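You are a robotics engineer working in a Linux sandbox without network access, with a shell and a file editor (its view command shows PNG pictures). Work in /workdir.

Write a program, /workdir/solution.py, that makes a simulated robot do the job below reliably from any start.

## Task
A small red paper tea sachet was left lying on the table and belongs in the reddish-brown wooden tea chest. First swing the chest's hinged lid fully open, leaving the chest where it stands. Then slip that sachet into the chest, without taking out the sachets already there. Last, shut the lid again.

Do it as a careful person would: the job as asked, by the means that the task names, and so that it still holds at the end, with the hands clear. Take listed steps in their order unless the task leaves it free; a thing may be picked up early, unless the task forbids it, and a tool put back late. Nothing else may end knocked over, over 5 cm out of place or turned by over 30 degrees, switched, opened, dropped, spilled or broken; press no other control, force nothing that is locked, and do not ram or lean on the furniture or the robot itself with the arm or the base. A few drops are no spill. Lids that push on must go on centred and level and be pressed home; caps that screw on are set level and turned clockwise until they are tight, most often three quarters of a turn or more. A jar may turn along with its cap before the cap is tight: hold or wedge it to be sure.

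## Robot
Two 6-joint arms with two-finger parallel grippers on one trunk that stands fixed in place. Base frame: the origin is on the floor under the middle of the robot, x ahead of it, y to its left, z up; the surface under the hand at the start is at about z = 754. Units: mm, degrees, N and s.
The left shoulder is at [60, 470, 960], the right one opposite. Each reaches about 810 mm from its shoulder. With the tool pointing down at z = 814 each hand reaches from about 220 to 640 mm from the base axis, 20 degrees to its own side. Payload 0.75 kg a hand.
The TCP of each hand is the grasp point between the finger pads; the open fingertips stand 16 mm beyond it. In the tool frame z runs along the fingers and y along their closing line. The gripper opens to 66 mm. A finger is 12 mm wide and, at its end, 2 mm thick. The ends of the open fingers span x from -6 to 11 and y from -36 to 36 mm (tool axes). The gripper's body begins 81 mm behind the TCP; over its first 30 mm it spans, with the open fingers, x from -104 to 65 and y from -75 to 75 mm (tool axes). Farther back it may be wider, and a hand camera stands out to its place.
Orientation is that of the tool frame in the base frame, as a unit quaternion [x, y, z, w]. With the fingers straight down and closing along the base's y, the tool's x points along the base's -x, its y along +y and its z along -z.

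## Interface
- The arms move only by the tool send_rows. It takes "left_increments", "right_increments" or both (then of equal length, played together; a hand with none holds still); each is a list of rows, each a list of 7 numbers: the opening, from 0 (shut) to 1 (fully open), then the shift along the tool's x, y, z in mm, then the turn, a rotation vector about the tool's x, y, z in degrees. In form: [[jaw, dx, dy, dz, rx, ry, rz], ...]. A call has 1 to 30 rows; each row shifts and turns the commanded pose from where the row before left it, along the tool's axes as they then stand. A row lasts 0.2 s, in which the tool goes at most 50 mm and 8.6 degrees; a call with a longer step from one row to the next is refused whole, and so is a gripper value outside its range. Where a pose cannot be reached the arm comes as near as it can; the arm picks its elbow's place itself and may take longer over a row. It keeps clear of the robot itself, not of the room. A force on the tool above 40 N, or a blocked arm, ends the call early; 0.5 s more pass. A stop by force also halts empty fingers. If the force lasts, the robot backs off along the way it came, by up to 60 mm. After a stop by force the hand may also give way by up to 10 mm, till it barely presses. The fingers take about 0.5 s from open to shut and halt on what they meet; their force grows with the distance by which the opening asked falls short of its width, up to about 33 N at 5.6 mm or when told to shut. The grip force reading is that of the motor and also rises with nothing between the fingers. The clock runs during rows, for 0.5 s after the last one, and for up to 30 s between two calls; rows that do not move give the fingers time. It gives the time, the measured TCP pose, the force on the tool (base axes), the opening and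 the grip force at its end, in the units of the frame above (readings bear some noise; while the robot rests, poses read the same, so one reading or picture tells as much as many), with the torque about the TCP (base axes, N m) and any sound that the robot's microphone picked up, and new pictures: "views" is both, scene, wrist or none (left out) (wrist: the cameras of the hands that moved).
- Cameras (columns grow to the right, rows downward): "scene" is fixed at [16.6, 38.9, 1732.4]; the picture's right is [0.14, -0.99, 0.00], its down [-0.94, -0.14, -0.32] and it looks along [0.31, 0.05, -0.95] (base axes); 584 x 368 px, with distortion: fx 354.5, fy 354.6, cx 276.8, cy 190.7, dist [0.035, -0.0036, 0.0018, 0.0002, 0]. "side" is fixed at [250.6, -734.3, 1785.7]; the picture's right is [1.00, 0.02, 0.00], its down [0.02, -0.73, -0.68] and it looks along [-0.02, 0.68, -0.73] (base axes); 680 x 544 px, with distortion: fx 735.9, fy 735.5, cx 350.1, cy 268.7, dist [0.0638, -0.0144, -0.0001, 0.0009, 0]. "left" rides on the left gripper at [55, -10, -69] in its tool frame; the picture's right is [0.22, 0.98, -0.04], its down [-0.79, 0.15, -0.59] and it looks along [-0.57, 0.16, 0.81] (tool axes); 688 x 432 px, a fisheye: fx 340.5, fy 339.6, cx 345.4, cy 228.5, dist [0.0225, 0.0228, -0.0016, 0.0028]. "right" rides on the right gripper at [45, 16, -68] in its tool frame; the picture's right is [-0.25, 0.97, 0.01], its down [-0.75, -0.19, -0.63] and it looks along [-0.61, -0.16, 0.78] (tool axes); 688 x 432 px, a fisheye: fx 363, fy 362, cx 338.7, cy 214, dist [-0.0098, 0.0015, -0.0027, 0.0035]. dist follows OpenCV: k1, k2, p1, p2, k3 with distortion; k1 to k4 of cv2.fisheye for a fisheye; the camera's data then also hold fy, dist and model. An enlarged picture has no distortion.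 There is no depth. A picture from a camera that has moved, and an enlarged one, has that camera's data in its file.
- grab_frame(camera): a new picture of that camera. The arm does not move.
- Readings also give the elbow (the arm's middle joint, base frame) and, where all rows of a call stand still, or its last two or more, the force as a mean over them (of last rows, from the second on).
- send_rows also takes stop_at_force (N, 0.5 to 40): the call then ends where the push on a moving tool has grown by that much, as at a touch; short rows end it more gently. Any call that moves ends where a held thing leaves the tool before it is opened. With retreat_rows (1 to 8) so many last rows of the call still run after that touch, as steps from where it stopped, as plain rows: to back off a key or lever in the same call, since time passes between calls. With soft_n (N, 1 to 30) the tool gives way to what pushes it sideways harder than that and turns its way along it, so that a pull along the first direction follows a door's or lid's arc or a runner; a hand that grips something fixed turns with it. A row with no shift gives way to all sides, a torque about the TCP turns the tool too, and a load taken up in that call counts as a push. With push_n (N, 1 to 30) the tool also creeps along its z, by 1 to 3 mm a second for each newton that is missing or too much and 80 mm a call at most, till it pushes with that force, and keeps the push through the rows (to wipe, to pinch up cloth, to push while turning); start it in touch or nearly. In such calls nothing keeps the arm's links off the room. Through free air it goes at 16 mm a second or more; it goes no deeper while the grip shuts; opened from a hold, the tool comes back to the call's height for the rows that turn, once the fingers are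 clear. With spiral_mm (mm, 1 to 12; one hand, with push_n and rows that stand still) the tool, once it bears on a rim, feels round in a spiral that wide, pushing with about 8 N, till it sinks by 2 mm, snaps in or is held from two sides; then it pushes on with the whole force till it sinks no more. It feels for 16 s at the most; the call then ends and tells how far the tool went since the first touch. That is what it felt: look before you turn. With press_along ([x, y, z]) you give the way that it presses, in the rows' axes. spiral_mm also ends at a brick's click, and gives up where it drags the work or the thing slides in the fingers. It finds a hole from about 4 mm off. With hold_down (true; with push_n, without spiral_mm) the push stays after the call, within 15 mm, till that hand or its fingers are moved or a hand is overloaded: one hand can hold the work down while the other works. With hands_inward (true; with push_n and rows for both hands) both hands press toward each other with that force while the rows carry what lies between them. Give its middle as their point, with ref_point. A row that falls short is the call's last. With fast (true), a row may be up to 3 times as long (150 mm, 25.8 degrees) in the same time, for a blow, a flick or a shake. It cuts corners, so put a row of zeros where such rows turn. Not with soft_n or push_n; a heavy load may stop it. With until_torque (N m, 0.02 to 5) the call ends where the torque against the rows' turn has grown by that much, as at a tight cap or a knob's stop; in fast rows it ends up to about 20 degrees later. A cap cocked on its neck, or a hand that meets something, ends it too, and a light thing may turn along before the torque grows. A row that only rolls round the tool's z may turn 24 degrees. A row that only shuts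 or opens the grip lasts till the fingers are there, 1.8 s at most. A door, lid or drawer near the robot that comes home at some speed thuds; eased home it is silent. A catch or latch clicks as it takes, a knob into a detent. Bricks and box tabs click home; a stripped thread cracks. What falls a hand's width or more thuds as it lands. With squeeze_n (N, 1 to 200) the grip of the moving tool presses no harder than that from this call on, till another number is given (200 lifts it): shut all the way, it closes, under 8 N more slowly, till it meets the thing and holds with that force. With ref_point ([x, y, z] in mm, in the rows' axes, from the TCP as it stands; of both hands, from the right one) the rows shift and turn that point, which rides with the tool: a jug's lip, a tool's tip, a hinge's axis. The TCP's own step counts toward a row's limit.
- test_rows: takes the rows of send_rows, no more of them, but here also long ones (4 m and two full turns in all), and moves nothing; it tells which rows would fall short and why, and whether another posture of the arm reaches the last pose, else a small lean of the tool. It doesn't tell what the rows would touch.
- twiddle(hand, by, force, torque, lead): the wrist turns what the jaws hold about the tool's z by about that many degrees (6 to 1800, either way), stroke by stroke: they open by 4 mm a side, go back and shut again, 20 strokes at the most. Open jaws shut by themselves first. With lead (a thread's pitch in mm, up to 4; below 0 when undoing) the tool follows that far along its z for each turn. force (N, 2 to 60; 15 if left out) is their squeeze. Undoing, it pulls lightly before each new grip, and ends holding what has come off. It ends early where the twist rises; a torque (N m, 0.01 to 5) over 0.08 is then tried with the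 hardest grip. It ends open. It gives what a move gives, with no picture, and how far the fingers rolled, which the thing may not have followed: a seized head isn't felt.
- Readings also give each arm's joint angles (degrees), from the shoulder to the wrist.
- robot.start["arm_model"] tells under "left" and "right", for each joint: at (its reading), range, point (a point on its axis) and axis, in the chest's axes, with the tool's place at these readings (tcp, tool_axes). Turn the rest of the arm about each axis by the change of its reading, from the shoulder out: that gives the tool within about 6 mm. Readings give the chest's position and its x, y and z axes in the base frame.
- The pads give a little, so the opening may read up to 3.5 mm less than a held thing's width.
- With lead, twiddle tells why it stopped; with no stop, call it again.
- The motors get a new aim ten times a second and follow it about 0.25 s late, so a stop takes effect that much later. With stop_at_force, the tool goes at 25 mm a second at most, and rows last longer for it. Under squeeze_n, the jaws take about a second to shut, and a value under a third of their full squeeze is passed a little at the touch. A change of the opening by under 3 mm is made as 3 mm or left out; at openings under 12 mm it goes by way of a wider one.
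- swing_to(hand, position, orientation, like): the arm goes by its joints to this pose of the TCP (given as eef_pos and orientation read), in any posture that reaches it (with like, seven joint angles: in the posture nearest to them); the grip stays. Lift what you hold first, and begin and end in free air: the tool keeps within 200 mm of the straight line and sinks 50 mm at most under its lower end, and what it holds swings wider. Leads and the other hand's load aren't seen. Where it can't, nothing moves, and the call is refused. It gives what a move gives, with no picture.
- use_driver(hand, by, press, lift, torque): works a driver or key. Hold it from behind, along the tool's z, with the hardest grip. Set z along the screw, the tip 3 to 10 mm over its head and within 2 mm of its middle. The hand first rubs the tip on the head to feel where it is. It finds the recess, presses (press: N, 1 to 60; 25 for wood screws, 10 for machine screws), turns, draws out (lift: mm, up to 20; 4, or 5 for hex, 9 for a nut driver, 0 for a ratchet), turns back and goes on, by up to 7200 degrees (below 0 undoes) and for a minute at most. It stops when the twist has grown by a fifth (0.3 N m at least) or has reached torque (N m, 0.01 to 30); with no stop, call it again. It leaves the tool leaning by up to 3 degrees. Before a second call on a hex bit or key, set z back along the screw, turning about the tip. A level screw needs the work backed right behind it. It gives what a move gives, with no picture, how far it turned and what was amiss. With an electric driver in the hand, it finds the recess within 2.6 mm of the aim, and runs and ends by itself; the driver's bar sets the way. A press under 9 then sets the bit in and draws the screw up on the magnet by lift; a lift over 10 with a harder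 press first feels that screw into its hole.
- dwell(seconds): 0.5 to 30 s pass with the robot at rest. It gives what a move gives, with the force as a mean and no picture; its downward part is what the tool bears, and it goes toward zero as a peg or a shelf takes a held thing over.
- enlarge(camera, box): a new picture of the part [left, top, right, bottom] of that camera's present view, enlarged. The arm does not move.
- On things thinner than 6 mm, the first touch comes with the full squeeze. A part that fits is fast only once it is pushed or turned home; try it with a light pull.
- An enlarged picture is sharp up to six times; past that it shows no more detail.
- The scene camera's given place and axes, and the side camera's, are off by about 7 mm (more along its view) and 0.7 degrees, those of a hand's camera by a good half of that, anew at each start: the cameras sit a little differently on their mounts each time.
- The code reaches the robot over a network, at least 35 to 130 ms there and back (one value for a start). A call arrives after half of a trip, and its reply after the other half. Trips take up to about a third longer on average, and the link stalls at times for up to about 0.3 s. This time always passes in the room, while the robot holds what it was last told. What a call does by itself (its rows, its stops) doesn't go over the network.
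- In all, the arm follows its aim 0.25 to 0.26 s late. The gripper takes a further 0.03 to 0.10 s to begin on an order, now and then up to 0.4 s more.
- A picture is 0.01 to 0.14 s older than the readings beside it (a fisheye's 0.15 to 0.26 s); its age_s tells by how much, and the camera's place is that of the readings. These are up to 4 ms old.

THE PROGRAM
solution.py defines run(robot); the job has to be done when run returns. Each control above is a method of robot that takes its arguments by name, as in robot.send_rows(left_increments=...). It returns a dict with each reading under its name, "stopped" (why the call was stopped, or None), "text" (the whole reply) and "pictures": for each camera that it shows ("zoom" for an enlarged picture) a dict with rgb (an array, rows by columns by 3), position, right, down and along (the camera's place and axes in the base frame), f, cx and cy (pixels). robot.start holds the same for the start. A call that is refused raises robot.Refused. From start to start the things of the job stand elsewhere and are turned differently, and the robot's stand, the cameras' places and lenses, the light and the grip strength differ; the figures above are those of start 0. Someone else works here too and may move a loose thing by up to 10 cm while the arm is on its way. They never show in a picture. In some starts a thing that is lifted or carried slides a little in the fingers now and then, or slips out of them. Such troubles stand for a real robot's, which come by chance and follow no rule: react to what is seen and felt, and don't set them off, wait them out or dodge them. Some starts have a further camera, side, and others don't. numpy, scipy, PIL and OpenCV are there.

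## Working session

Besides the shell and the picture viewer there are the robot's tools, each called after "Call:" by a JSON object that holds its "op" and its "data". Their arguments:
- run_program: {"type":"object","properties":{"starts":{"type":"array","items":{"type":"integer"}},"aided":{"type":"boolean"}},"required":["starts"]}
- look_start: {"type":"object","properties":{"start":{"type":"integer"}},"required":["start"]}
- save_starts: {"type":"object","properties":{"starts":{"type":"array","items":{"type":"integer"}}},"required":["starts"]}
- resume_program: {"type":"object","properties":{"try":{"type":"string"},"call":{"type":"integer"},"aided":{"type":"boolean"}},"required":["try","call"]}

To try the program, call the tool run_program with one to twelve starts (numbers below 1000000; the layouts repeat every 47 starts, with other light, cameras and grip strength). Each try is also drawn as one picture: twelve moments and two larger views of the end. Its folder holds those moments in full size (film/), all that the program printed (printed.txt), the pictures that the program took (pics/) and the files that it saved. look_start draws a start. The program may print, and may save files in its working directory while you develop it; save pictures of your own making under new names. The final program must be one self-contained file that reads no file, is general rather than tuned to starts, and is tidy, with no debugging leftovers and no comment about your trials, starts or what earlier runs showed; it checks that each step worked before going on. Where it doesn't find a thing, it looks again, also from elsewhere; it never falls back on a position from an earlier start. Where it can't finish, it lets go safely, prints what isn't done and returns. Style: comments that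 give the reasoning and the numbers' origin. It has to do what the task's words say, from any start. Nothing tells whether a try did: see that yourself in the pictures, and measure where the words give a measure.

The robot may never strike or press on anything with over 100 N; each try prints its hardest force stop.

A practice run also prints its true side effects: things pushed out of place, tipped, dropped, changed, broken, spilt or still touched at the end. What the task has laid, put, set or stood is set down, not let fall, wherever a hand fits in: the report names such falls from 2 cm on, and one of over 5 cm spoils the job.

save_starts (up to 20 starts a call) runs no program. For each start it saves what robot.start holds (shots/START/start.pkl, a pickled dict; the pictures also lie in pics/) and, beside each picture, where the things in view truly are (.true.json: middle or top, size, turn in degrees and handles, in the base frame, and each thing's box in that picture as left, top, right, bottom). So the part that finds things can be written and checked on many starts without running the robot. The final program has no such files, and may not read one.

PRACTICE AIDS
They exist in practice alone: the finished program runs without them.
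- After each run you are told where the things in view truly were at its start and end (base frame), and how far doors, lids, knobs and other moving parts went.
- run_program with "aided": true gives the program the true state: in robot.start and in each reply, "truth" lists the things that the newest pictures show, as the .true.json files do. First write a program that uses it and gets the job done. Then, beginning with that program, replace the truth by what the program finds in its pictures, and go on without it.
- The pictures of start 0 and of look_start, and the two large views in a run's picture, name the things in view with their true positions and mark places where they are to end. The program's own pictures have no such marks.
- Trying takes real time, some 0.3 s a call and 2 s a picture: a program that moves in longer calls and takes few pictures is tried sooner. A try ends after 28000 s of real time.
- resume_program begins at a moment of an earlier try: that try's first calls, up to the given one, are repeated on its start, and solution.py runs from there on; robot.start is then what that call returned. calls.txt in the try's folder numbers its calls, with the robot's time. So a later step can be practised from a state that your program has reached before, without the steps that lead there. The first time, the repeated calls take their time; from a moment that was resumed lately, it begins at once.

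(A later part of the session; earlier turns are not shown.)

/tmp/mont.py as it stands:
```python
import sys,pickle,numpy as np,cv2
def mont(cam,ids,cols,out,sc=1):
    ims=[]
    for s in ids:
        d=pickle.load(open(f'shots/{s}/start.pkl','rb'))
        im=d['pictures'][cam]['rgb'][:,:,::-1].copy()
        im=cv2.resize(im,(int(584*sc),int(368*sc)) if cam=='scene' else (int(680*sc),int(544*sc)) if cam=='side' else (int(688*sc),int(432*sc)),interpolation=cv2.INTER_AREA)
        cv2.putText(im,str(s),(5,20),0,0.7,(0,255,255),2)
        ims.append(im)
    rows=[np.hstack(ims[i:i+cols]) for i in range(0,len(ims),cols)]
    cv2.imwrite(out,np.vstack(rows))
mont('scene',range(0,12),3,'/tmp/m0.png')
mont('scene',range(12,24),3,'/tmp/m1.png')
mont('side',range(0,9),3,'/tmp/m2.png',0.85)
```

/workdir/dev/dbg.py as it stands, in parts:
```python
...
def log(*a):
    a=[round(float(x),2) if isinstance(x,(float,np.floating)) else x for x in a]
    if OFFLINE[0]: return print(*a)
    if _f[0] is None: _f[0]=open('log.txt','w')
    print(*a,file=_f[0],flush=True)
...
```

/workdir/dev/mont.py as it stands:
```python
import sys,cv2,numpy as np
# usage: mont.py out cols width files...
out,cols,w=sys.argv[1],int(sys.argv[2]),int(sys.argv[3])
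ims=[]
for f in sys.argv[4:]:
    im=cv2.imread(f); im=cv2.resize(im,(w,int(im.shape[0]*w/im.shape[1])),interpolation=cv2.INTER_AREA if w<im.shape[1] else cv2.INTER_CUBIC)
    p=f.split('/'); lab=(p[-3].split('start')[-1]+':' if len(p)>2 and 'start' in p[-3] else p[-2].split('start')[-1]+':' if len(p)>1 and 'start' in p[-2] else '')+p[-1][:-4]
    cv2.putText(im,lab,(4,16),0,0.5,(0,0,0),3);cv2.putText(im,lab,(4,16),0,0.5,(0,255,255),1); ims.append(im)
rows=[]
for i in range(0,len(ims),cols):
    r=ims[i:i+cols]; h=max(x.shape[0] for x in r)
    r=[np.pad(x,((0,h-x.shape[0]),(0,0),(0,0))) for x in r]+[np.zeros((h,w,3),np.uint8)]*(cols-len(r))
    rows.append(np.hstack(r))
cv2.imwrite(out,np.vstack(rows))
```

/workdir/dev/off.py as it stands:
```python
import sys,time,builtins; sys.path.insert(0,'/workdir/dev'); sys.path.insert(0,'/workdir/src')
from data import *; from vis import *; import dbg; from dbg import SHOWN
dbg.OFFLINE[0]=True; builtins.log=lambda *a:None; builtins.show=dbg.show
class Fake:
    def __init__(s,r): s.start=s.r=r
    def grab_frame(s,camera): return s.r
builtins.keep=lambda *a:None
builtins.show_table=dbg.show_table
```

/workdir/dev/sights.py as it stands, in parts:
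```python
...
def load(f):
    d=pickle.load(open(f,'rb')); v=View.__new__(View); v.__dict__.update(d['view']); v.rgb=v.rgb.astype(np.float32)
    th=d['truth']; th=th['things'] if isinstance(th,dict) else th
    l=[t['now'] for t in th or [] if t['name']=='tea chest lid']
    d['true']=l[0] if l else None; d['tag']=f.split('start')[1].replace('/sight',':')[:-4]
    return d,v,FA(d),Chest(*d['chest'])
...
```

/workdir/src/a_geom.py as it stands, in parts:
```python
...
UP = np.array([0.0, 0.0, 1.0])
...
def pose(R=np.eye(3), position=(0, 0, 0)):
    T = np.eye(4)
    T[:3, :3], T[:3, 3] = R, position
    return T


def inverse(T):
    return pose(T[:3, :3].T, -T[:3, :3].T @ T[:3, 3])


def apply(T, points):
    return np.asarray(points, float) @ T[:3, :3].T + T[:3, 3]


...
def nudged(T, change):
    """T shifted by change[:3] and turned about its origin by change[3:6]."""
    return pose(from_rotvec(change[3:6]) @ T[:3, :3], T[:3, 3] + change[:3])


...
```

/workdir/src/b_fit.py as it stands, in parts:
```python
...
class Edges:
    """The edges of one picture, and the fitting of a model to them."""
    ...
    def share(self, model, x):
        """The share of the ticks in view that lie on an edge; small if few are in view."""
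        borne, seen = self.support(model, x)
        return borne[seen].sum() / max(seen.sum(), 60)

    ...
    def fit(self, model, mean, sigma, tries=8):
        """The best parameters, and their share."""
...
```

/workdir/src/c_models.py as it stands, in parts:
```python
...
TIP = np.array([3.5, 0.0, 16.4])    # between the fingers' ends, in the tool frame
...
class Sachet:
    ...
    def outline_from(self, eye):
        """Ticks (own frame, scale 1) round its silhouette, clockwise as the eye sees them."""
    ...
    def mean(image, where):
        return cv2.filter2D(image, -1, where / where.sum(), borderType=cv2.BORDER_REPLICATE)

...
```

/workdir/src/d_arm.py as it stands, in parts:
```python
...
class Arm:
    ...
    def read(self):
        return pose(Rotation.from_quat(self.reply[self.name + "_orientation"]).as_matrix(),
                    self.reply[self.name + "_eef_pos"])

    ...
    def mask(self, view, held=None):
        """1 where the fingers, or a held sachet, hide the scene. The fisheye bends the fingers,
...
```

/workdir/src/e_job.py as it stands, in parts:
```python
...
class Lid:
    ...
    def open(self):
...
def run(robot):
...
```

```bash
cd /workdir && cat src/b_fit.py src/c_models.py; cat dev/t_s5.py
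```

```text
from a_geom import *  #SRC
# -------------------------------------------------------------- edge fitting
# Everything is located by laying a wire model over a picture. A model is a function
# from its parameters to "ticks" in the camera's frame: an array N x 2 x 3 that holds
# points on the edges, each with a second point 1 mm further along its edge.

def ticks(a, b, spacing):
    a, b = np.asarray(a, float), np.asarray(b, float)
    n = max(2, int(round(np.linalg.norm(b - a) / spacing)))
    points = a + (b - a) * ((np.arange(n) + 0.5) / n)[:, None]
    return np.stack([points, points + unit(b - a)], axis=1)


class Edges:
    """The edges of one picture, and the fitting of a model to them."""

    def __init__(self, view, image=None, faint=2.0):
        """Without an image, all colour edges count. With one (a single channel), only those
        that have the higher value to the right of the tick. faint: half-weight gradient."""
        self.view, self.faint, self.signed = view, faint, image is not None
        if image is None:
            image = 100 * np.log(view.rgb + 30)     # edges in shade then count like lit ones
        image = cv2.GaussianBlur(image.astype(np.float32), (0, 0), 1.0)
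        self.gx, self.gy = (cv2.Sobel(image, cv2.CV_32F, *d, scale=1 / 8) for d in ((1, 0), (0, 1)))
        self.hidden = np.zeros(view.rgb.shape[:2], np.float32)

    def _across(self, model, x, reach):
        """Pixels and normals of the ticks, and the edges found across each of them."""
        ends = self.view.lens(model(x))
        at, along = ends[:, 0], unit(ends[:, 1] - ends[:, 0])
        normal = along[:, ::-1] * [-1, 1]
        steps = np.arange(-reach - 1, reach + 2)
        pixels = at[:, None] + steps[:, None] * normal[:, None]
        gx, gy = (np.atleast_3d(sample(g, pixels)) for g in (self.gx, self.gy))
        nx, ny = normal[:, :1, None], normal[:, 1:, None]
        rise = gx * nx + gy * ny
        rise = rise[..., 0] if self.signed else np.linalg.norm(rise, axis=2)
        askew = np.linalg.norm(gy * nx - gx * ny, axis=2)[:, 1:-1]
        before, here, after = rise[:, :-2], rise[:, 1:-1], rise[:, 2:]
        seen = (self.view.shows(pixels) & (sample(self.hidden, pixels) == 0))[:, 1:-1]
        strength = np.maximum(here - 2 * askew, 0) * ((here > before) & (here >= after) & seen)
        place = steps[1:-1] + np.clip((after - before) / (2 * (2 * here - before - after) + 1e-6), -1, 1)
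        return at, normal, place, strength ** 2 / (strength ** 2 + self.faint ** 2), seen[:, reach]

    def _slopes(self, model, x, sigma, at, normal):
        """How far each tick moves across its edge, in pixels for one sigma of each parameter."""
        return np.column_stack([np.sum((self.view.lens(model(x + d * 0.01)[:, 0]) - at) * normal, 1) * 100
                                for d in np.diag(sigma)])

    def support(self, model, x, within=1.5):
        """For each tick, how well an edge bears it out (0 to 1), and whether it is in view."""
        _, _, place, weight, seen = self._across(model, x, int(2 * within) + 1)
        return np.max(weight * np.exp(-0.5 * (place / within) ** 2), axis=1), seen

    def share(self, model, x):
        """The share of the ticks in view that lie on an edge; small if few are in view."""
        borne, seen = self.support(model, x)
        return borne[seen].sum() / max(seen.sum(), 60)

    def evidence(self, model, x):
        """Ticks on an edge less ticks off one. Unlike the share, this compares models of
        different size fairly: a shut chest has few edges, and most are also an open one's."""
        borne, seen = self.support(model, x)
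        return np.sum(2 * borne[seen] - 1)

    def refine(self, model, x, mean, sigma, widths=(5, 3, 2, 1.5, 1.2)):
        """Pulls the model onto the edges near it; mean and sigma say what was known before."""
        x = np.array(x, float)
        for width in widths:
            at, normal, place, weight, _ = self._across(model, x, int(3 * width) + 1)
            J = self._slopes(model, x, sigma, at, normal)
            step = np.zeros(len(x))
            for _ in range(5):
                pull = weight * np.exp(-0.5 * ((place - (J @ step)[:, None]) / width) ** 2)
                # 0.15 stands for "no edge here". Neighbouring ticks share their errors,
                # so each counts as a measurement of only 2 px (a weight of 1/4).
                pull /= 4 * (pull.sum(1, keepdims=True) + 0.15)
                step = np.linalg.solve((J.T * pull.sum(1)) @ J + np.eye(len(x)),
                                       J.T @ (pull * place).sum(1) - (x - mean) / sigma)
            x += step * sigma
        return x

    def guesses(self, model, mean, sigma, count, reach=90):
        """Distinct parameter sets near which the model meets many edges. Random draws are
        improved step by step against a table of the edges across each tick."""
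        at, normal, _, weight, _ = self._across(model, mean, reach)
        J = self._slopes(model, mean, sigma, at, normal).astype(np.float32)
        rows = np.arange(len(J)) * (2 * reach + 1) + reach
        stride = np.linalg.cholesky(np.linalg.inv(J.T @ J / len(J) + 25 * np.eye(len(mean))))
        random = np.random.default_rng(0)
        draws = random.normal(size=(6000, len(mean))) * 1.2
        for width, keep in ((8, 1200), (4, 400), (2, 200)):
            table = cv2.GaussianBlur(weight.astype(np.float32), (6 * width + 1, 1), width)
            table = np.minimum(table * width * 2.5, 1)
            # Cluttered parts of the picture have edges everywhere and so prove less.
            table = (table - 0.5 * cv2.blur(table, (41, 1))).ravel()

            def worth(d):
                moved = np.clip(np.rint(d.astype(np.float32) @ J.T), -reach, reach).astype(int)
                return table[moved + rows].sum(1) - (d ** 2).sum(1)

            draws = draws[np.argsort(-worth(draws))[:keep]]
            value = worth(draws)
            for _ in range(12):
                trial = draws + random.normal(size=draws.shape) @ stride.T * width * 0.45
                trial_value = worth(trial)
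                better = trial_value > value
                draws[better], value[better] = trial[better], trial_value[better]
        chosen = []
        for d in draws[np.argsort(-value)]:
            if len(chosen) < count and all(np.sqrt(np.mean((J @ (d - c)) ** 2)) > 4 for c in chosen):
                chosen.append(d)
        return [mean + d * sigma for d in chosen]

    def fit(self, model, mean, sigma, tries=8):
        """The best parameters, and their share."""
        mean, sigma = np.asarray(mean, float), np.asarray(sigma, float)
        starts = [mean] + (self.guesses(model, mean, sigma, tries) if tries else [])
        best = max((self.refine(model, x, mean, sigma) for x in starts),
                   key=lambda x: self.support(model, x)[0].sum() - np.sum(((x - mean) / sigma) ** 2))
        return best, self.share(model, best)


from b_fit import *  #SRC
# -------------------------------------------------------------------- shapes
# Proportions were measured on enlarged pictures. The chest and the sachet vary in size,
# so each carries a scale that is fitted anew.

JAWS = 66.0                         # the full opening
TIP = np.array([3.5, 0.0, 16.4])    # between the fingers' ends, in the tool frame
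TABLE_Z = 750.0                     # only a first guess: the hand camera and touch do the rest
PLATFORM = ((-400, -700, 780), (175, 700, 833))     # the robot's own plate, as test_rows guards it


def finger_point(opening, side, x, back, out=0.0):
    """A point `back` mm behind a finger's end and `out` mm off its slanting inner face."""
    return x, side * (opening / 2 + 0.093 * back + out), TIP[2] - back


def finger_ticks(opening):
    """The fingers' edges that face the hand camera: end, two flanks, window, outer ridge."""
    lines = [((8.4, 0), (-1.5, 0), 1), ((8.4, 0), (17.4, 45), 2), ((-1.5, 0), (-18.5, 50), 2),
             ((2.5, 17.6), (7.5, 42.6), 2), ((2.5, 17.6), (-7.9, 47.6), 2),
             ((8.4, 0, 2), (17.4, 45, 17.5), 2)]
    return np.concatenate([ticks(finger_point(opening, side, *a), finger_point(opening, side, *b), gap)
                           for side in (-1, 1) for a, b, gap in lines])


def finger_outline(opening, side, backs):
    """The four corners of a finger's cross-section at each distance behind its end."""
    knots, backs = (0, 45, 70, 85), np.asarray(backs, float)
    return np.hstack([finger_point(opening, side, np.interp(backs, knots, xs), backs,
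                                   np.interp(backs, knots, outs))
                      for xs in ((8.4, 17.4, 32, 32), (-1.5, -17, -25, -28))
                      for outs in ((0, 0, 0, 0), (2, 17.5, 27, 34))]).T


@lru_cache
def hand_outline(opening):
    """Points on the whole hand: fingers, their rail, the body with the camera, and the wrist."""
    fingers = [finger_outline(opening, side, np.linspace(0, 85, 9)) for side in (-1, 1)]
    rail = product((-28, 32), range(-75, 76, 25), [-81])
    body = product(np.linspace(-104, 65, 9), (-28, 0, 28), (-81, -115))
    camera = product((42, 62), (-25, 25), [-60])
    wrist = product([35], (-25, 25), (-150, -200))
    return np.concatenate(fingers + [[*rail, *body, *camera, *wrist]])


def box_distance(points, low, high):
    """Distance of points from a box, negative inside it."""
    over = np.maximum(np.subtract(low, points), np.subtract(points, high))
    return np.linalg.norm(np.maximum(over, 0), axis=-1) + np.minimum(over.max(-1), 0)


def behind(points, eye, boxes, margin=-1):
    """Which points the boxes hide. By default these shrink, so as not to hide their own edges."""
    sight, hidden = eye - points + 1e-9, np.zeros(points.shape[:-1], bool)
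    for low, high in boxes:
        a, b = (np.subtract(low, margin) - points) / sight, (np.add(high, margin) - points) / sight
        hidden |= np.maximum(np.minimum(a, b).max(-1), 0) < np.maximum(a, b).min(-1)
    return hidden


def frame_ticks(x0, x1, y, z):
    corners = [(x0, -y, z), (x0, y, z), (x1, y, z), (x1, -y, z)]
    return [ticks(corners[i - 1], corners[i], 7) for i in range(4)]


def box_ticks(x0, x1, y, z0, z1):
    # The short uprights alone fix the place along the chest, so their ticks stand closer.
    return (frame_ticks(x0, x1, y, z0) + frame_ticks(x0, x1, y, z1)
            + [ticks((x, side * y, z0), (x, side * y, z1), 3) for x in (x0, x1) for side in (-1, 1)])


def tray_boxes(x0, x1, z0, z1, panel):
    """The four 6 mm walls and the panel of the chest's base or lid."""
    return [((x0, -150, z0), (x0 + 6, 150, z1)), ((x1 - 6, -150, z0), (x1, 150, z1)),
            ((x0, -150, z0), (x1, -144, z1)), ((x0, 144, z0), (x1, 150, z1)),
            ((x0, -150, panel), (x1, 150, panel + 6))]


class Chest:
    """Own frame: origin under the middle, x from the knob to the hinge, z up. At scale 1 the
    base is 155 x 300 x 45 and the lid 36 high. The lid's frame has its origin on the hinge."""

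    HINGE = (77.5, 0, 45)
    OPEN = 92.0                             # the hinge's stop
    KNOB = np.array([-167.0, 0, 15.3])      # middle of its head, in the lid's frame
    KNOB_RADII = np.array([3.4, 6.7, 6.7])
    SLOTS = (-109, -36, 36, 109)            # y of the compartments, each 69 wide
    DIVIDER = np.array([-16.5, 0, 43])      # the edge that the sachets lean on
    FLOOR = 6.0
    BASE_TICKS = np.concatenate(
        box_ticks(-77.2, 77.2, 149.7, 0.5, 44.7) + [ticks((-77.7, -150, 16.3), (-77.7, 150, 16.3), 7)]
        + [ticks((-71, y + side, 43), (71, y + side, 43), 8) for y in (-72, 0, 72) for side in (-2, 2)])
    LID_TICKS = np.concatenate(box_ticks(-154.7, -0.3, 149.7, 0.3, 35.2)
                               + frame_ticks(-149, -6, 144, 29) + frame_ticks(-149.3, -5.7, 144.3, 0.3))

    def __init__(self, T, scale, angle):
        self.T, self.scale, self.angle = T, scale, angle
        self.yaw = heading(T[:3, 0])

    def lid(self, angle=None):
        return pose(rot("y", self.angle if angle is None else angle), self.HINGE)

    def world(self, points):
        return apply(self.T, np.multiply(points, self.scale))

    def own(self, points):
        return apply(inverse(self.T), points) / self.scale

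    def knob(self, angle=None):
        return self.world(apply(self.lid(angle), self.KNOB))

    def with_lid_at(self, angle):
        return Chest(self.T, self.scale, angle)

    def distance(self, points):
        """Of points from the base and the lid, the knob left aside."""
        own = self.own(points)
        on_lid = apply(inverse(self.lid()), own)
        return self.scale * np.minimum(box_distance(own, (-77.5, -150, -20), (77.5, 150, 45)),
                                       box_distance(on_lid, (-155, -150, 0), (0, 150, 36)))

    def hides(self, points, eye, margin):
        """Which points lie in or behind the open chest."""
        boxes = [((-77.5, -150, 0), (77.5, 150, 47)), ((77.5, -150, 0), (119, 150, 200))]
        return behind(self.own(points), self.own(eye), boxes, margin)

    def edges_from(self, eye):
        """A function from the lid's angle to the ticks (own frame) that are seen from the eye."""
        eye, to_lid = self.own(eye), inverse(self.lid())
        sight = unit((apply(to_lid, eye) - self.KNOB) / self.KNOB_RADII)
        across = unit(np.cross(sight, (0, 1, 0)))
        turn = np.linspace(0, 2 * np.pi, 40, endpoint=False)[:, None, None] + [[0], [0.1]]
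        knob = self.KNOB + self.KNOB_RADII * (np.cos(turn) * across + np.sin(turn) * np.cross(sight, across))
        solid = tray_boxes(-77.5, 77.5, 0, 45, 0) + [((-55, -141, 6), (-8, 141, 62))]     # with the sachets
        if self.angle < 3:
            solid = [((-77.5, -150, 0), (77.5, 150, 80))]

        def seen(points):
            return ~(behind(points, eye, solid)
                     | behind(apply(to_lid, points), apply(to_lid, eye), tray_boxes(-155, 0, 0, 36, 30)))

        base = self.BASE_TICKS[seen(self.BASE_TICKS[:, 0])]
        lid = np.concatenate([self.LID_TICKS, knob])
        lid = lid[seen(apply(self.lid(), lid[:, 0]))]
        return lambda angle: np.concatenate([base, apply(self.lid(angle), lid)])


class Sachet:
    """Own frame: origin in the middle, x along its length, y across its width, z up."""

    SIZE = np.array([68.0, 60.0, 5.0])
    ROUNDING = 1.5

    def __init__(self, T, scale):
        self.T, self.scale = T, scale
        self.half = self.SIZE * scale / 2
        self.centre, self.yaw = T[:3, 3], heading(T[:3, 0])

    def corners(self, margin=0.0):
        signs = np.array([(1, 1, 0), (1, -1, 0), (-1, -1, 0), (-1, 1, 0)])
        return apply(self.T, signs * (self.half + margin))

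    def outline_from(self, eye):
        """Ticks (own frame, scale 1) round its silhouette, clockwise as the eye sees them."""
        eye = apply(inverse(self.T), eye) / self.scale
        core, sides = self.SIZE / 2 - self.ROUNDING, []
        for out in np.array([(1, 0, 0), (0, 1, 0), (-1, 0, 0), (0, -1, 0)]):
            beyond = (eye - out * core) @ out
            middle = (out - UP * np.sign(beyond)) * core + self.ROUNDING * unit(out * eye[2] - UP * beyond)
            along = np.cross(out, UP) * (core - 2)
            sides.append(ticks(middle - along, middle + along, 1.5))
        return np.concatenate(sides)


# ------------------------------------------------------------ finding things

def redness(rgb):
    """About 0 on the white table and the grey robot, 0.2 to 0.9 on the wood and the sachet."""
    return (rgb[..., 0] - rgb[..., 1]) / (rgb[..., 0] + rgb[..., 1] + 20)


def level_grid(centre, radius, step):
    x, y = np.meshgrid(*[np.arange(-radius, radius + 1, step)] * 2, indexing="ij")
    return np.dstack([x, y, 0 * x]) + centre


def red_rectangles(view, grid, size, full, count, ignore=None):
    """Places and yaws at which a red rectangle stands out from a paler rim, best first. The
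    picture is redrawn from above onto the grid, so that sizes are in mm. Redness counts up to
    `full`. The rim tells it from the chairs, the size from the napkin."""
    step, pixels = grid[1, 0, 0] - grid[0, 0, 0], view.project(grid)
    rgb, shown = sample(view.rgb, pixels), view.shows(pixels)
    if not shown.any():
        return []
    white = np.median(rgb[shown & (rgb.min(2) >= np.percentile(rgb.min(2)[shown], 70))], 0) + 1
    rgb = rgb * white.mean() / white        # the table tells the colour cast
    red, tan = (np.clip(redness(rgb[..., ::channel]) / full, 0, 1) for channel in (1, 2))
    red[~shown], tan[~shown] = 0.2, 0.6
    if ignore is not None:
        red[ignore] = tan[ignore] = 0.1
    rim = min(size) / 5
    patch = level_grid(np.zeros(3), step * np.ceil((np.hypot(*size) / 2 + 1.5 * rim) / step), step)

    def mean(image, where):
        return cv2.filter2D(image, -1, where / where.sum(), borderType=cv2.BORDER_REPLICATE)

    yaws, scores = np.arange(-90, 90, 7.5), []
    for yaw in yaws:
        outside = (np.abs(patch @ rot("z", yaw))[..., :2] - np.divide(size, 2)).max(2)
        scores.append(mean(red, outside < 0) - mean(tan, (outside > 0) & (outside < rim)))
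    best, best_yaw, found = np.max(scores, 0), yaws[np.argmax(scores, 0)], []
    while len(found) < count and best.max() > 0.08:
        at = np.unravel_index(best.argmax(), best.shape)
        found.append(pose(rot("z", best_yaw[at]), grid[at]))
        best[np.linalg.norm(grid - grid[at], axis=2) < min(size) * 0.8] = 0
    return found


def sharp_edges(view, grid):
    """Where the picture, redrawn onto the grid, has the edge of a thing or of the table. Such
    a step is over twice as steep at a blur of one cell as at three; a shadow's rim is not."""
    image = 100 * np.log(sample(cv2.GaussianBlur(view.rgb, (0, 0), 0.6), view.project(grid)) + 30)
    fine, coarse = (np.hypot(*np.gradient(cv2.GaussianBlur(image, (0, 0), blur), axis=(0, 1))).max(2)
                    for blur in (1, 3))
    return fine > 1.6 * coarse + 1.5


def fit_chest(view, guess):
    """The chest as seen from afar, and the share of its edges that are borne out. Which edges
    show depends on the lid, so the fit starts from several angles. A tilt takes up the error
    in the camera's axes: 0.7 degrees for a fixed one, 2 to 6 for a hand's."""
    edges, to_camera, eye = Edges(view), inverse(view.pose), view.pose[:3, 3]
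    tilt, size, found = 3 if view.fisheye else 0.5, 0.04, []
    sigma = np.array([12, 12, 0.01, tilt, tilt, 5, size, 3])
    for angle in (0, 7, *range(14, 93, 13)):
        chest, x = Chest(guess.T, guess.scale, angle), None
        mean = np.array([0, 0, 0, 0, 0, 0, guess.scale, angle])
        for _ in range(2):
            shape = chest.edges_from(eye)

            def model(x):
                return apply(to_camera @ nudged(guess.T, x), shape(x[7]) * x[6])

            x = edges.fit(model, mean, sigma, 4)[0] if x is None else edges.refine(model, x, mean, sigma)
            chest = Chest(pose(rot("z", guess.yaw + x[5]), guess.T[:3, 3] + x[:3]), x[6], max(x[7], 0))
        possible = x[7] > -2 and abs(x[6] - guess.scale) < 3.5 * size
        found.append((possible, edges.evidence(model, x), chest, edges.share(model, x) * possible))
    return max(found, key=lambda f: f[:2])[2:]


def red_edges(view, sachet):
    """Edges into red, scaled by how red the sachet is in this light."""
    inside = view.project(apply(sachet.T, level_grid(np.zeros(3), 24, 4)))
    red = view.rgb[..., 0] - view.rgb[..., 1]
    return Edges(view, red * 100 / max(np.percentile(sample(red, inside), 75), 25), faint=5.0)


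def fit_sachet(view, guess):
    """A sachet that lies level, and the share of its outline that is borne out. It is nearly
    square, so both ways round are tried."""
    edges, to_camera, found = red_edges(view, guess), inverse(view.pose), []
    for quarter in (0, 90):
        start = guess.T @ pose(rot("z", quarter))
        shape = Sachet(start, guess.scale).outline_from(view.pose[:3, 3])
        x, share = edges.fit(lambda x: apply(to_camera @ nudged(start, x), shape * x[6]),
                             [0, 0, 0, 0, 0, 0, guess.scale], [4, 4, 0.01, 0.01, 0.01, 6, 0.03], 3)
        found.append((Sachet(nudged(start, x), x[6]), share))
    return max(found, key=lambda f: f[1])


from sights import *
E=[]
for run in map(int,sys.argv[1:]):
  for f in files(run):
    d,v,a,c=load(f)
    if not d['held'] or d['shift']>6: continue
    th=d['truth']; th=th['things'] if isinstance(th,dict) else th
    lid=[t for t in th if t['name']=='tea chest lid']; sa=[t for t in th if t['name']=='tea sachet' and t['centre'][2]>815]
    if not lid or not sa: continue
    lid=lid[0]; ax=np.array(lid['axis']); yaw=heading(ax)+90; yaw=c.yaw+wrap(yaw-c.yaw,180)
    true=rot('z',-yaw)@(np.array(sa[0]['centre'])-lid['pivot'])
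    def err(T): return (c.own(apply(T,a.held.centre))-Chest.HINGE)*c.scale-true
    r=[err(a.tool())]+[err(a.sight_chest(v,c,[92],*p)[0]) for p in ((5,1.5),(2,.6))]
    E.append(np.ravel(r)); print(run,d['tag'],*[x.round().astype(int) for x in r])
print(np.mean(E,0),np.std(E,0),np.abs(E).max(0))
```

```bash
cd /workdir/dev && cat sights.py; sed -i "s/d\['shift'\]>6/np.max(d['shift'])>6/" t_s5.py; for r in 25 26 27 29 30; do (python3 t_s5.py $r > /tmp/s5_$r.txt 2>&1 &) ; done; sleep 60; cat /tmp/s5_25.txt /tmp/s5_26.txt /tmp/s5_27.txt /tmp/s5_29.txt /tmp/s5_30.txt; nproc
```

```text
from off import *; import d_arm,c_models; from d_arm import *
class FA(Arm):
    def __init__(s,d): s.d=d; s.camera=d['camera']; s.held=d['held'] and Sachet(*d['held'])
    opening=property(lambda s:s.d['opening'])
    def tool(s): return s.d['tool']
def load(f):
    d=pickle.load(open(f,'rb')); v=View.__new__(View); v.__dict__.update(d['view']); v.rgb=v.rgb.astype(np.float32)
    th=d['truth']; th=th['things'] if isinstance(th,dict) else th
    l=[t['now'] for t in th or [] if t['name']=='tea chest lid']
    d['true']=l[0] if l else None; d['tag']=f.split('start')[1].replace('/sight',':')[:-4]
    return d,v,FA(d),Chest(*d['chest'])
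def files(run,st='*'): return sorted(glob.glob(f'/workdir/runs/{run:03d}_start{st}/sight*.pkl'))
25 56:13 [ 1 -3  3] [0 0 2] [0 0 2]
25 68:11 [-3  2 -1] [ 1  0 -2] [ 0  0 -3]
25 70:11 [ 4  2 -7] [ 1  1 -1] [ 0  2 -4]
25 80:11 [-1  2  2] [-1  1  1] [-1  1  1]
25 81:11 [ 0 -3 -5] [ 3  2 -2] [ 4  1 -4]
25 83:11 [-3 -1  3] [-2  0  2] [-2  0  1]
25 84:11 [1 7 3] [3 1 2] [2 2 2]
25 85:11 [0 8 0] [0 3 0] [0 3 0]
25 86:11 [-1  3  3] [-2  0  4] [-2  0  3]
25 88:11 [0 0 1] [-2  0  1] [-1  0  0]
[-0.3  1.8  0.2  0.   0.8  0.6  0.1  0.9 -0.2] [1.9 3.5 3.3 1.8 1.  1.7 1.8 1.1 2.4] [3.7 8.  6.5 2.7 2.9 4.  4.2 3.1 4. ]
26 103:10 [ 5  0 -2] [3 0 0] [3 0 0]
26 13:10 [5 1 2] [2 1 1] [2 1 1]
26 19:10 [-2  9  1] [2 1 2] [-1  4 -1]
26 44:10 [1 1 0] [-1  1  1] [-1  1  1]
26 56:10 [-4  2 -2] [0 1 0] [-1  2 -2]
26 64:10 [1 1 2] [ 0 -2  0] [ 0 -1  0]
26 9:10 [ 2 -3 -4] [ 1 -2  0] [ 1 -1 -2]
[ 1.2  1.6 -0.5  0.9 -0.1  0.6  0.5  0.7 -0.4] [3.1 3.3 2.1 1.2 1.1 0.9 1.4 1.8 1.3] [5.2 8.9 4.3 2.7 2.  2.  2.8 4.  2.4]
27 12:10 [-11   9   7] [ 0 -1  4] [-6  5  3]
27 150:10 [ 5 -3  1] [2 0 2] [3 0 1]
27 19:10 [ 0 10 -2] [2 2 2] [-1  6 -3]
27 21:10 [0 2 2] [2 1 2] [1 1 1]
27 22:10 [ 5 -4 -3] [-11  -2  -2] [ 1 -5 -3]
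27 22:12 [ 5  4 -2] [-2  1 -8] [ 1  1 -2]
27 43:10 [ 1 -3  2] [ 2 -3  1] [ 2 -1  2]
27 64:10 [0 3 2] [-2  2  0] [-1  1  0]
27 75:10 [-4  1  1] [-6  0  1] [-3 -2  1]
27 79:10 [ 0  0 -2] [-1  3  0] [-1  2  0]
27 9:10 [ 2 -2  1] [1 1 2] [1 0 2]
[ 0.2  1.5  0.7 -1.3  0.2  0.3 -0.3  0.7  0.2] [4.4 4.6 2.7 3.8 1.7 3.1 2.4 2.8 1.9] [11.2 10.3  6.6 11.   3.   8.4  5.9  5.7  3.2]
29 106:10 [-5 -4  1] [-1 -4 -1] [-2 -3 -1]
29 12:10 [-2 -3  3] [ 0 -1  3] [ 0 -2  3]
29 22:10 [ 7 -2 -2] [-8 -8 -1] [ 1 -3 -2]
29 22:12 [ 7  1 -1] [ 1 -4  1] [ 0 -2  0]
29 43:10 [-1 -2  1] [ 2 -3  2] [ 1 -2  1]
29 56:10 [ 4 -5  1] [ 2 -1  3] [ 3 -2  2]
29 59:10 [-1  1  1] [-2  0  3] [-2  0  2]
29 68:11 [ 0 -2  3] [ 0 -2  1] [ 0 -2  2]
29 79:10 [-1  3 -3] [-2  3  0] [-2  4 -2]
29 83:10 [-4  1  0] [-4  2 -2] [-4  1 -2]
[ 0.3 -1.3  0.5 -1.1 -1.9  0.9 -0.4 -1.   0.4] [3.9 2.2 1.8 2.8 3.1 1.8 1.9 2.  1.7] [7.  4.8 3.2 7.5 8.  3.2 4.  3.8 2.8]
30 106:10 [-5 -1  0] [-6 -5  8] [-5 -3  6]
30 12:10 [-2 -4  2] [-2  0 -1] [-3 -1  1]
30 150:10 [ 3 -3  2] [ 0 -7  2] [ 1 -2  2]
30 17:10 [ 2  2 -4] [ 7  4 -7] [ 3  4 -2]
30 2:10 [ 4  0 -2] [2 2 0] [ 3  2 -1]
30 21:11 [ 0 -1  2] [ 2 -1  1] [ 2 -1  1]
30 22:10 [ 5 -2 -3] [ 4  0 -4] [ 5 -1 -3]
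30 25:10 [ 4  2 -1] [5 7 0] [6 6 0]
30 26:13 [-1  3 -3] [-1  4 -2] [-1  4 -2]
30 6:10 [ 1 -1  0] [0 4 1] [ 2  2 -1]
30 8:10 [ 3 -3 -4] [ 5  9 -4] [ 5  1 -2]
[ 1.1 -0.7 -1.   1.5  1.8 -0.5  1.7  1.  -0.1] [2.9 2.2 2.3 3.7 4.7 3.7 3.1 2.5 2.3] [5.4 3.6 4.1 6.7 9.3 7.8 5.6 5.8 5.7]
2
```

```bash
cd /workdir && ls runs/030_start8/pics | head -70 | tr '\n' ' '; echo; python3 - <<'E'
import glob,re,subprocess
fs=[]
for d in sorted(glob.glob('runs/030_start*'))+sorted(glob.glob('runs/029_start*'))[:1]:
    h=sorted(glob.glob(d+'/fit*_held.jpg'))
    if h: fs.append(h[-1])
print(fs)
subprocess.run(['python3','dev/mont.py','/tmp/m.jpg','4','400',*fs])
E
```

```text
000_left.json 000_left.png 000_right.json 000_right.png 000_scene.json 000_scene.png 000_side.json 000_side.png 005_scene.json 005_scene.png 006_zoom.json 006_zoom.png 007_scene.json 007_scene.png 011_left.json 011_left.png 012_scene.json 012_scene.png 013_scene.json 013_scene.png 016_left.json 016_left.png 017_scene.json 017_scene.png 020_left.json 020_left.png 021_scene.json 021_scene.png 023_scene.json 023_scene.png 031_left.json 031_left.png 032_scene.json 032_scene.png 033_scene.json 033_scene.png 038_right.json 038_right.png 039_scene.json 039_scene.png 042_right.json 042_right.png 043_scene.json 043_scene.png 046_scene.json 046_scene.png 053_left.json 053_left.png 054_scene.json 054_scene.png 055_scene.json 055_scene.png 062_left.json 062_left.png 063_scene.json 063_scene.png 064_scene.json 064_scene.png 069_scene.json 069_scene.png 072_scene.json 072_scene.png 073_zoom.json 073_zoom.png 074_scene.json 074_scene.png 075_scene.json 075_scene.png 076_zoom.json 076_zoom.png 
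['runs/030_start106/fit17_held.jpg', 'runs/030_start12/fit17_held.jpg', 'runs/030_start150/fit17_held.jpg', 'runs/030_start17/fit20_held.jpg', 'runs/030_start2/fit20_held.jpg', 'runs/030_start21/fit21_held.jpg', 'runs/030_start22/fit17_held.jpg', 'runs/030_start25/fit20_held.jpg', 'runs/030_start26/fit20_held.jpg', 'runs/030_start6/fit20_held.jpg', 'runs/030_start8/fit20_held.jpg', 'runs/029_start106/fit17_held.jpg']
```

View /tmp/m.jpg

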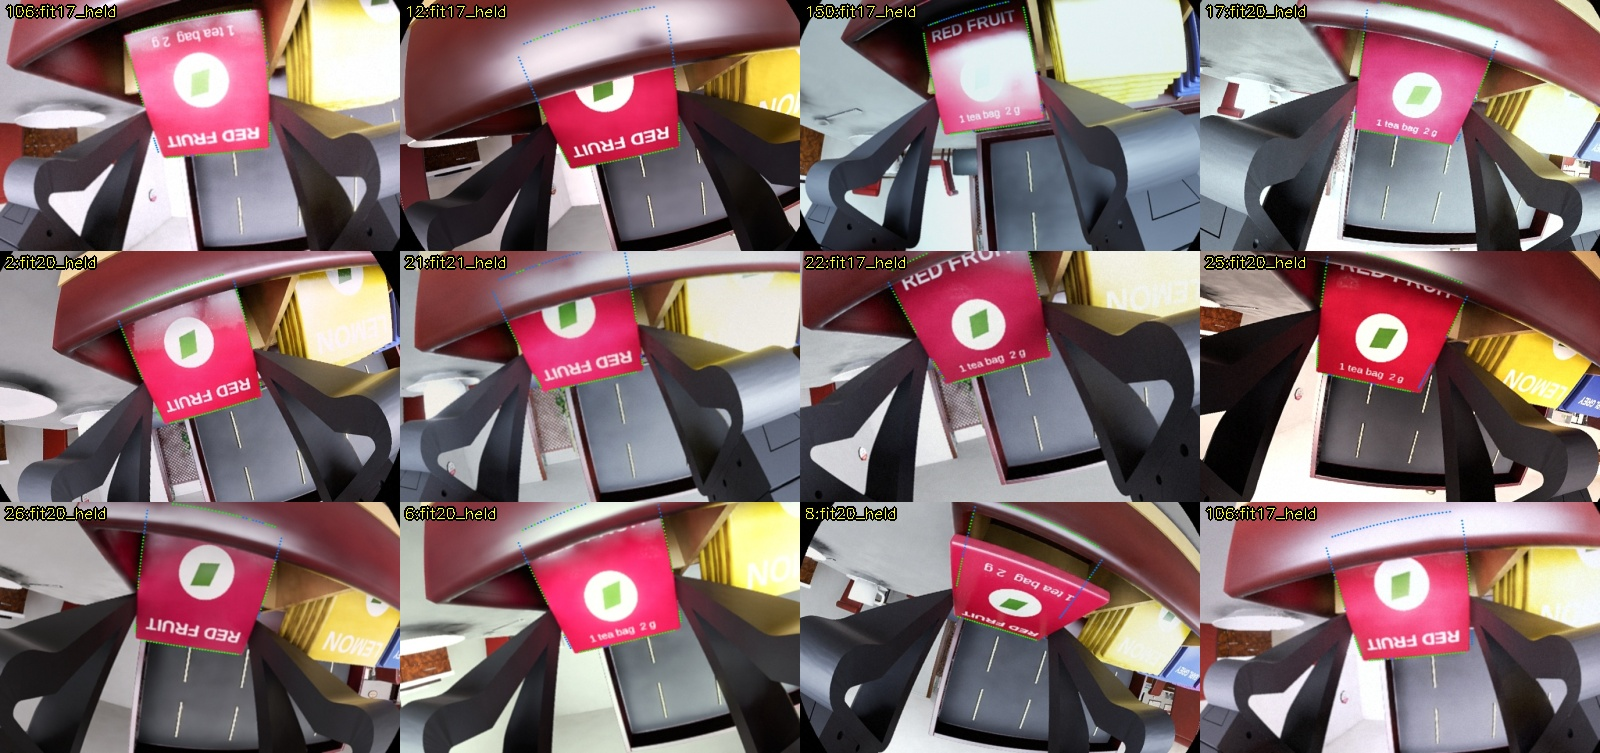

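```bash
cd /workdir/dev && cat > t_h1.py <<'E'
from sights import *
from PIL import Image
import re,os
out=[]
for run in range(19,31):
  for dd in sorted(glob.glob(f'/workdir/runs/{run:03d}_start*')):
    fs=[f for f in sorted(glob.glob(dd+'/sight*.pkl'))]
    last=None
    for f in fs:
        d=pickle.load(open(f,'rb'))
        if d['held'] and np.max(d['shift'])<=6: last=f
    if not last: continue
    d,v,a,c=load(last)
    ps=sorted(glob.glob(dd+'/pics/*_left.png')+glob.glob(dd+'/pics/*_right.png'))
    k=[i for i,p in enumerate(ps) if i>8 and np.array(Image.open(p)).shape==v.rgb.shape and np.abs(np.array(Image.open(p))[::8,::8]-v.rgb[::8,::8]).mean()<0.5]
    if not k or k[0]+1>=len(ps): print('no',dd); continue
    L=open(dd+'/log.txt').read().split('\n'); i=[j for j,l in enumerate(L) if l.startswith(' lowest')]
    if not i: continue
    tr=[l for l in L[:i[-1]] if 'TRUTH' in l][-2:]
    sl=[float(t.split()[-2]) for t in tr]
    out.append((last,ps[k[0]+1],sl[0]-sl[1]))
pickle.dump(out,open('/tmp/heldset.pkl','wb')); print(len(out),[o[2] for o in out])
E
python3 t_h1.py
```

```text
Traceback (most recent call last):
  File "/workdir/dev/t_h1.py", line 20, in <module>
    sl=[float(t.split()[-2]) for t in tr]
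        ~~~~~^^^^^^^^^^^^^^^
ValueError: could not convert string to float: 'lid'
```

```bash
cd /workdir/dev && sed -i "s/    sl=\[float(t.split()\[-2\]) for t in tr\]/    sl=[float(t.split()[-2]) if 'sachet' in t else np.nan for t in tr]/" t_h1.py && python3 t_h1.py && cat > t_h2.py <<'E'
from sights import *
from PIL import Image
import time
for f,p,sw in pickle.load(open('/tmp/heldset.pkl','rb')):
    d,v,a,c=load(f); v.rgb=np.array(Image.open(p)).astype(np.float32)
    edges, held = Edges(v), a.held
    edges.hidden = a.mask(v)
    pinch = pose(held.T[:3, :3], TIP - held.half * UP)
    shape = held.outline_from(a.camera[:3, 3]) * held.scale
    moved=lambda x: pinch @ nudged(np.eye(4), x) @ inverse(pinch) @ held.T
    model=lambda x: apply(inverse(a.camera) @ moved(x), shape)
    t=time.time()
    r=[edges.fit(model,[0,0,0,0,s,0],[5,1,1.2,1.5,7,1.5]) for s in (0,20,40)]
    print(f.split('/')[-2],'true',sw,'s0 %.2f'%edges.share(model,np.zeros(6)),*['| x%.0f sw%.0f %.2f'%(x[0],x[4],s) for x,s in r],'%.1fs'%(time.time()-t))
E
python3 t_h2.py
```

```text
91 [nan, nan, nan, nan, nan, nan, nan, -2.0, nan, nan, -2.0, nan, nan, nan, nan, nan, nan, nan, nan, nan, nan, nan, nan, nan, nan, nan, nan, nan, nan, nan, nan, 10.0, nan, nan, nan, nan, nan, nan, nan, nan, nan, nan, nan, nan, nan, nan, nan, nan, nan, nan, nan, nan, nan, nan, nan, nan, nan, nan, nan, nan, nan, nan, nan, nan, -1.0, nan, nan, nan, nan, nan, nan, nan, nan, nan, nan, nan, nan, 1.0, nan, nan, nan, nan, nan, nan, nan, -1.0, nan, nan, nan, nan, 34.0]
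019_start0 true nan s0 0.68 | x0 sw-1 0.89 | x0 sw-0 0.90 | x7 sw39 0.59 0.2s
019_start11 true nan s0 0.76 | x4 sw5 0.89 | x4 sw5 0.89 | x1 sw21 0.53 0.2s
019_start33 true nan s0 0.35 | x1 sw6 0.70 | x1 sw6 0.70 | x6 sw17 0.73 0.2s
019_start42 true nan s0 0.62 | x0 sw-1 0.68 | x2 sw12 0.75 | x7 sw28 0.72 0.2s
019_start7 true nan s0 0.38 | x3 sw11 0.47 | x7 sw24 0.58 | x12 sw33 0.76 0.2s
020_start11 true nan s0 0.64 | x5 sw10 0.73 | x5 sw10 0.73 | x8 sw21 0.62 0.2s
020_start12 true nan s0 0.39 | x4 sw8 0.49 | x4 sw9 0.50 | x-8 sw66 0.91 0.2s
020_start16 true -2.0 s0 0.43 | x1 sw1 0.43 | x13 sw25 0.66 | x-11 sw55 0.90 0.2s
020_start21 true nan s0 0.44 | x2 sw4 0.56 | x12 sw33 0.66 | x12 sw33 0.66 0.2s
020_start43 true nan s0 0.46 | x0 sw1 0.60 | x5 sw15 0.46 | x17 sw34 0.68 0.2s
020_start8 true -2.0 s0 0.55 | x-3 sw-5 0.70 | x6 sw7 0.79 | x6 sw18 0.67 0.2s
021_start16 true nan s0 0.47 | x2 sw7 0.51 | x2 sw10 0.52 | x11 sw36 0.65 0.2s
021_start27 true nan s0 0.64 | x-0 sw0 0.70 | x9 sw24 0.62 | x8 sw27 0.61 0.2s
021_start45 true nan s0 0.49 | x0 sw-0 0.54 | x2 sw4 0.54 | x11 sw31 0.70 0.2s
021_start5 true nan s0 0.48 | x1 sw1 0.58 | x15 sw28 0.74 | x14 sw28 0.74 0.2s
021_start54 true nan s0 0.36 | x3 sw9 0.41 | x6 sw18 0.49 | x14 sw36 0.76 0.2s
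021_start6 true nan s0 0.07 | x3 sw14 0.82 | x3 sw14 0.82 | x3 sw14 0.82 0.2s
022_start13 true nan s0 0.49 | x5 sw9 0.72 | x5 sw14 0.67 | x8 sw27 0.67 0.2s
022_start18 true nan s0 0.34 | x3 sw4 0.60 | x3 sw4 0.60 | x11 sw27 0.65 0.2s
022_start19 true nan s0 0.45 | x3 sw4 0.55 | x10 sw28 0.65 | x13 sw32 0.68 0.2s
022_start25 true nan s0 0.72 | x0 sw-0 0.73 | x9 sw20 0.64 | x8 sw23 0.60 0.2s
022_start26 true nan s0 0.41 | x2 sw4 0.62 | x2 sw4 0.63 | x7 sw31 0.63 0.2s
022_start29 true nan s0 0.13 | x-3 sw-1 0.58 | x4 sw17 0.63 | x-3 sw33 0.51 0.1s
022_start3 true nan s0 0.50 | x3 sw5 0.64 | x10 sw33 0.65 | x8 sw28 0.70 0.2s
022_start35 true nan s0 0.30 | x2 sw2 0.71 | x2 sw14 0.76 | x2 sw14 0.76 0.2s
022_start40 true nan s0 0.48 | x2 sw3 0.85 | x2 sw3 0.84 | x6 sw17 0.72 0.2s
022_start44 true nan s0 0.40 | x4 sw6 0.69 | x4 sw6 0.70 | x10 sw33 0.72 0.2s
022_start46 true nan s0 0.63 | x1 sw3 0.62 | x6 sw19 0.57 | x10 sw26 0.67 0.2s
022_start9 true nan s0 0.36 | x2 sw3 0.41 | x5 sw16 0.43 | x14 sw38 0.75 0.1s
023_start1 true nan s0 0.42 | x4 sw9 0.64 | x4 sw9 0.64 | x7 sw31 0.72 0.2s
023_start10 true nan s0 0.33 | x2 sw2 0.40 | x5 sw16 0.50 | x12 sw36 0.65 0.2s
023_start30 true 10.0 s0 0.27 | x-12 sw-11 0.58 | x-9 sw23 0.40 | x6 sw43 0.80 0.2s
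024_start49 true nan s0 0.66 | x1 sw1 0.76 | x1 sw1 0.75 | x3 sw39 0.65 0.2s
024_start51 true nan s0 0.56 | x2 sw2 0.73 | x2 sw2 0.73 | x8 sw26 0.68 0.2s
024_start61 true nan s0 0.44 | x6 sw9 0.62 | x5 sw15 0.60 | x10 sw28 0.62 0.2s
024_start62 true nan s0 0.59 | x6 sw8 0.87 | x4 sw7 0.87 | x6 sw20 0.70 0.2s
024_start64 true nan s0 0.36 | x2 sw4 0.53 | x6 sw12 0.60 | x12 sw37 0.72 0.2s
024_start67 true nan s0 0.33 | x5 sw9 0.58 | x13 sw33 0.67 | x10 sw31 0.71 0.2s
024_start69 true nan s0 0.37 | x3 sw5 0.48 | x16 sw34 0.74 | x15 sw34 0.75 0.2s
024_start71 true nan s0 0.17 | x-2 sw-4 0.74 | x7 sw25 0.61 | x7 sw25 0.61 0.2s
024_start75 true nan s0 0.29 | x2 sw20 0.85 | x3 sw21 0.84 | x3 sw21 0.84 0.2s
024_start77 true nan s0 0.53 | x2 sw2 0.61 | x8 sw25 0.64 | x6 sw30 0.63 0.2s
024_start78 true nan s0 0.39 | x2 sw4 0.59 | x2 sw4 0.58 | x13 sw29 0.69 0.1s
024_start79 true nan s0 0.45 | x1 sw-1 0.67 | x6 sw25 0.66 | x6 sw25 0.67 0.2s
025_start56 true nan s0 0.36 | x2 sw4 0.45 | x6 sw15 0.41 | x12 sw37 0.69 0.2s
025_start68 true nan s0 0.46 | x2 sw2 0.55 | x15 sw26 0.70 | x14 sw27 0.68 0.2s
025_start70 true nan s0 0.70 | x0 sw1 0.74 | x3 sw6 0.75 | x4 sw16 0.64 0.2s
025_start80 true nan s0 0.44 | x0 sw3 0.71 | x3 sw15 0.72 | x3 sw16 0.71 0.2s
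025_start81 true nan s0 0.71 | x2 sw3 0.89 | x2 sw3 0.89 | x0 sw23 0.53 0.2s
025_start83 true nan s0 0.49 | x-1 sw-5 0.56 | x4 sw18 0.63 | x8 sw32 0.69 0.2s
025_start84 true nan s0 0.32 | x2 sw7 0.44 | x6 sw16 0.44 | x13 sw38 0.74 0.1s
025_start85 true nan s0 0.42 | x4 sw6 0.65 | x10 sw29 0.69 | x9 sw30 0.69 0.1s
025_start86 true nan s0 0.46 | x1 sw3 0.48 | x2 sw8 0.46 | x1 sw50 0.50 0.2s
025_start88 true nan s0 0.47 | x4 sw6 0.63 | x14 sw31 0.65 | x12 sw28 0.65 0.2s
026_start103 true nan s0 0.61 | x1 sw-0 0.73 | x2 sw0 0.72 | x10 sw40 0.59 0.2s
026_start13 true nan s0 0.50 | x5 sw10 0.62 | x5 sw15 0.60 | x10 sw29 0.64 0.2s
026_start19 true nan s0 0.42 | x4 sw8 0.71 | x4 sw12 0.72 | x7 sw25 0.65 0.2s
026_start44 true nan s0 0.31 | x-8 sw-4 0.49 | x4 sw12 0.52 | x2 sw18 0.48 0.2s
026_start56 true nan s0 0.49 | x3 sw6 0.64 | x7 sw25 0.64 | x7 sw25 0.65 0.2s
026_start64 true nan s0 0.34 | x-1 sw-4 0.43 | x7 sw17 0.57 | x11 sw36 0.72 0.2s
026_start9 true nan s0 0.41 | x2 sw3 0.54 | x8 sw24 0.69 | x8 sw24 0.69 0.2s
027_start12 true nan s0 0.04 | x1 sw23 0.50 | x6 sw26 0.67 | x6 sw26 0.67 0.2s
027_start150 true nan s0 0.42 | x2 sw4 0.48 | x4 sw14 0.51 | x12 sw33 0.68 0.2s
027_start19 true nan s0 0.51 | x2 sw2 0.79 | x2 sw2 0.79 | x6 sw19 0.61 0.2s
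027_start21 true -1.0 s0 0.53 | x7 sw7 0.74 | x10 sw17 0.73 | x1 sw28 0.48 0.2s
027_start22 true nan s0 0.64 | x1 sw2 0.73 | x8 sw27 0.69 | x8 sw27 0.69 0.2s
027_start43 true nan s0 0.76 | x5 sw8 0.65 | x10 sw27 0.56 | x10 sw27 0.55 0.2s
027_start64 true nan s0 0.34 | x5 sw12 0.55 | x4 sw14 0.56 | x12 sw32 0.66 0.2s
027_start75 true nan s0 0.60 | x-7 sw2 0.69 | x-7 sw3 0.70 | x-2 sw31 0.61 0.2s
027_start79 true nan s0 0.50 | x-2 sw-5 0.67 | x5 sw20 0.60 | x7 sw25 0.64 0.2s
027_start9 true nan s0 0.36 | x0 sw1 0.41 | x4 sw12 0.43 | x15 sw35 0.72 0.2s
029_start106 true nan s0 0.44 | x1 sw1 0.50 | x8 sw21 0.66 | x3 sw31 0.59 0.2s
029_start12 true nan s0 0.21 | x1 sw2 0.49 | x14 sw29 0.60 | x13 sw28 0.62 0.2s
029_start22 true nan s0 0.63 | x-0 sw-0 0.69 | x11 sw30 0.69 | x11 sw30 0.69 0.2s
029_start43 true nan s0 0.63 | x-0 sw1 0.76 | x12 sw30 0.62 | x11 sw30 0.64 0.2s
029_start56 true nan s0 0.36 | x3 sw6 0.42 | x4 sw11 0.42 | x14 sw33 0.67 0.2s
029_start59 true nan s0 0.35 | x4 sw8 0.45 | x4 sw8 0.45 | x8 sw45 0.45 0.2s
029_start68 true 1.0 s0 0.41 | x1 sw1 0.51 | x11 sw29 0.65 | x11 sw30 0.65 0.2s
029_start79 true nan s0 0.58 | x2 sw2 0.84 | x2 sw3 0.84 | x5 sw23 0.63 0.2s
029_start83 true nan s0 0.49 | x1 sw2 0.72 | x6 sw23 0.73 | x6 sw30 0.72 0.2s
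030_start106 true nan s0 0.79 | x-0 sw-1 0.82 | x-0 sw-1 0.83 | x-4 sw27 0.42 0.2s
030_start12 true nan s0 0.38 | x2 sw3 0.54 | x13 sw25 0.62 | x12 sw25 0.62 0.2s
030_start150 true nan s0 0.54 | x1 sw0 0.72 | x2 sw2 0.65 | x8 sw42 0.58 0.2s
030_start17 true nan s0 0.49 | x2 sw3 0.74 | x2 sw3 0.73 | x6 sw27 0.75 0.2s
030_start2 true nan s0 0.56 | x2 sw3 0.87 | x2 sw4 0.87 | x6 sw27 0.70 0.2s
030_start21 true -1.0 s0 0.46 | x2 sw4 0.55 | x9 sw27 0.68 | x9 sw27 0.68 0.2s
030_start22 true nan s0 0.71 | x3 sw4 0.72 | x6 sw18 0.67 | x5 sw19 0.69 0.2s
030_start25 true nan s0 0.58 | x5 sw7 0.70 | x8 sw20 0.68 | x7 sw21 0.71 0.2s
030_start26 true nan s0 0.60 | x-0 sw-2 0.65 | x7 sw15 0.67 | x8 sw25 0.59 0.2s
030_start6 true nan s0 0.56 | x-0 sw0 0.62 | x6 sw17 0.65 | x6 sw16 0.65 0.2s
030_start8 true 34.0 s0 0.11 | x-5 sw11 0.63 | x4 sw37 0.93 | x4 sw37 0.93 0.2s
```

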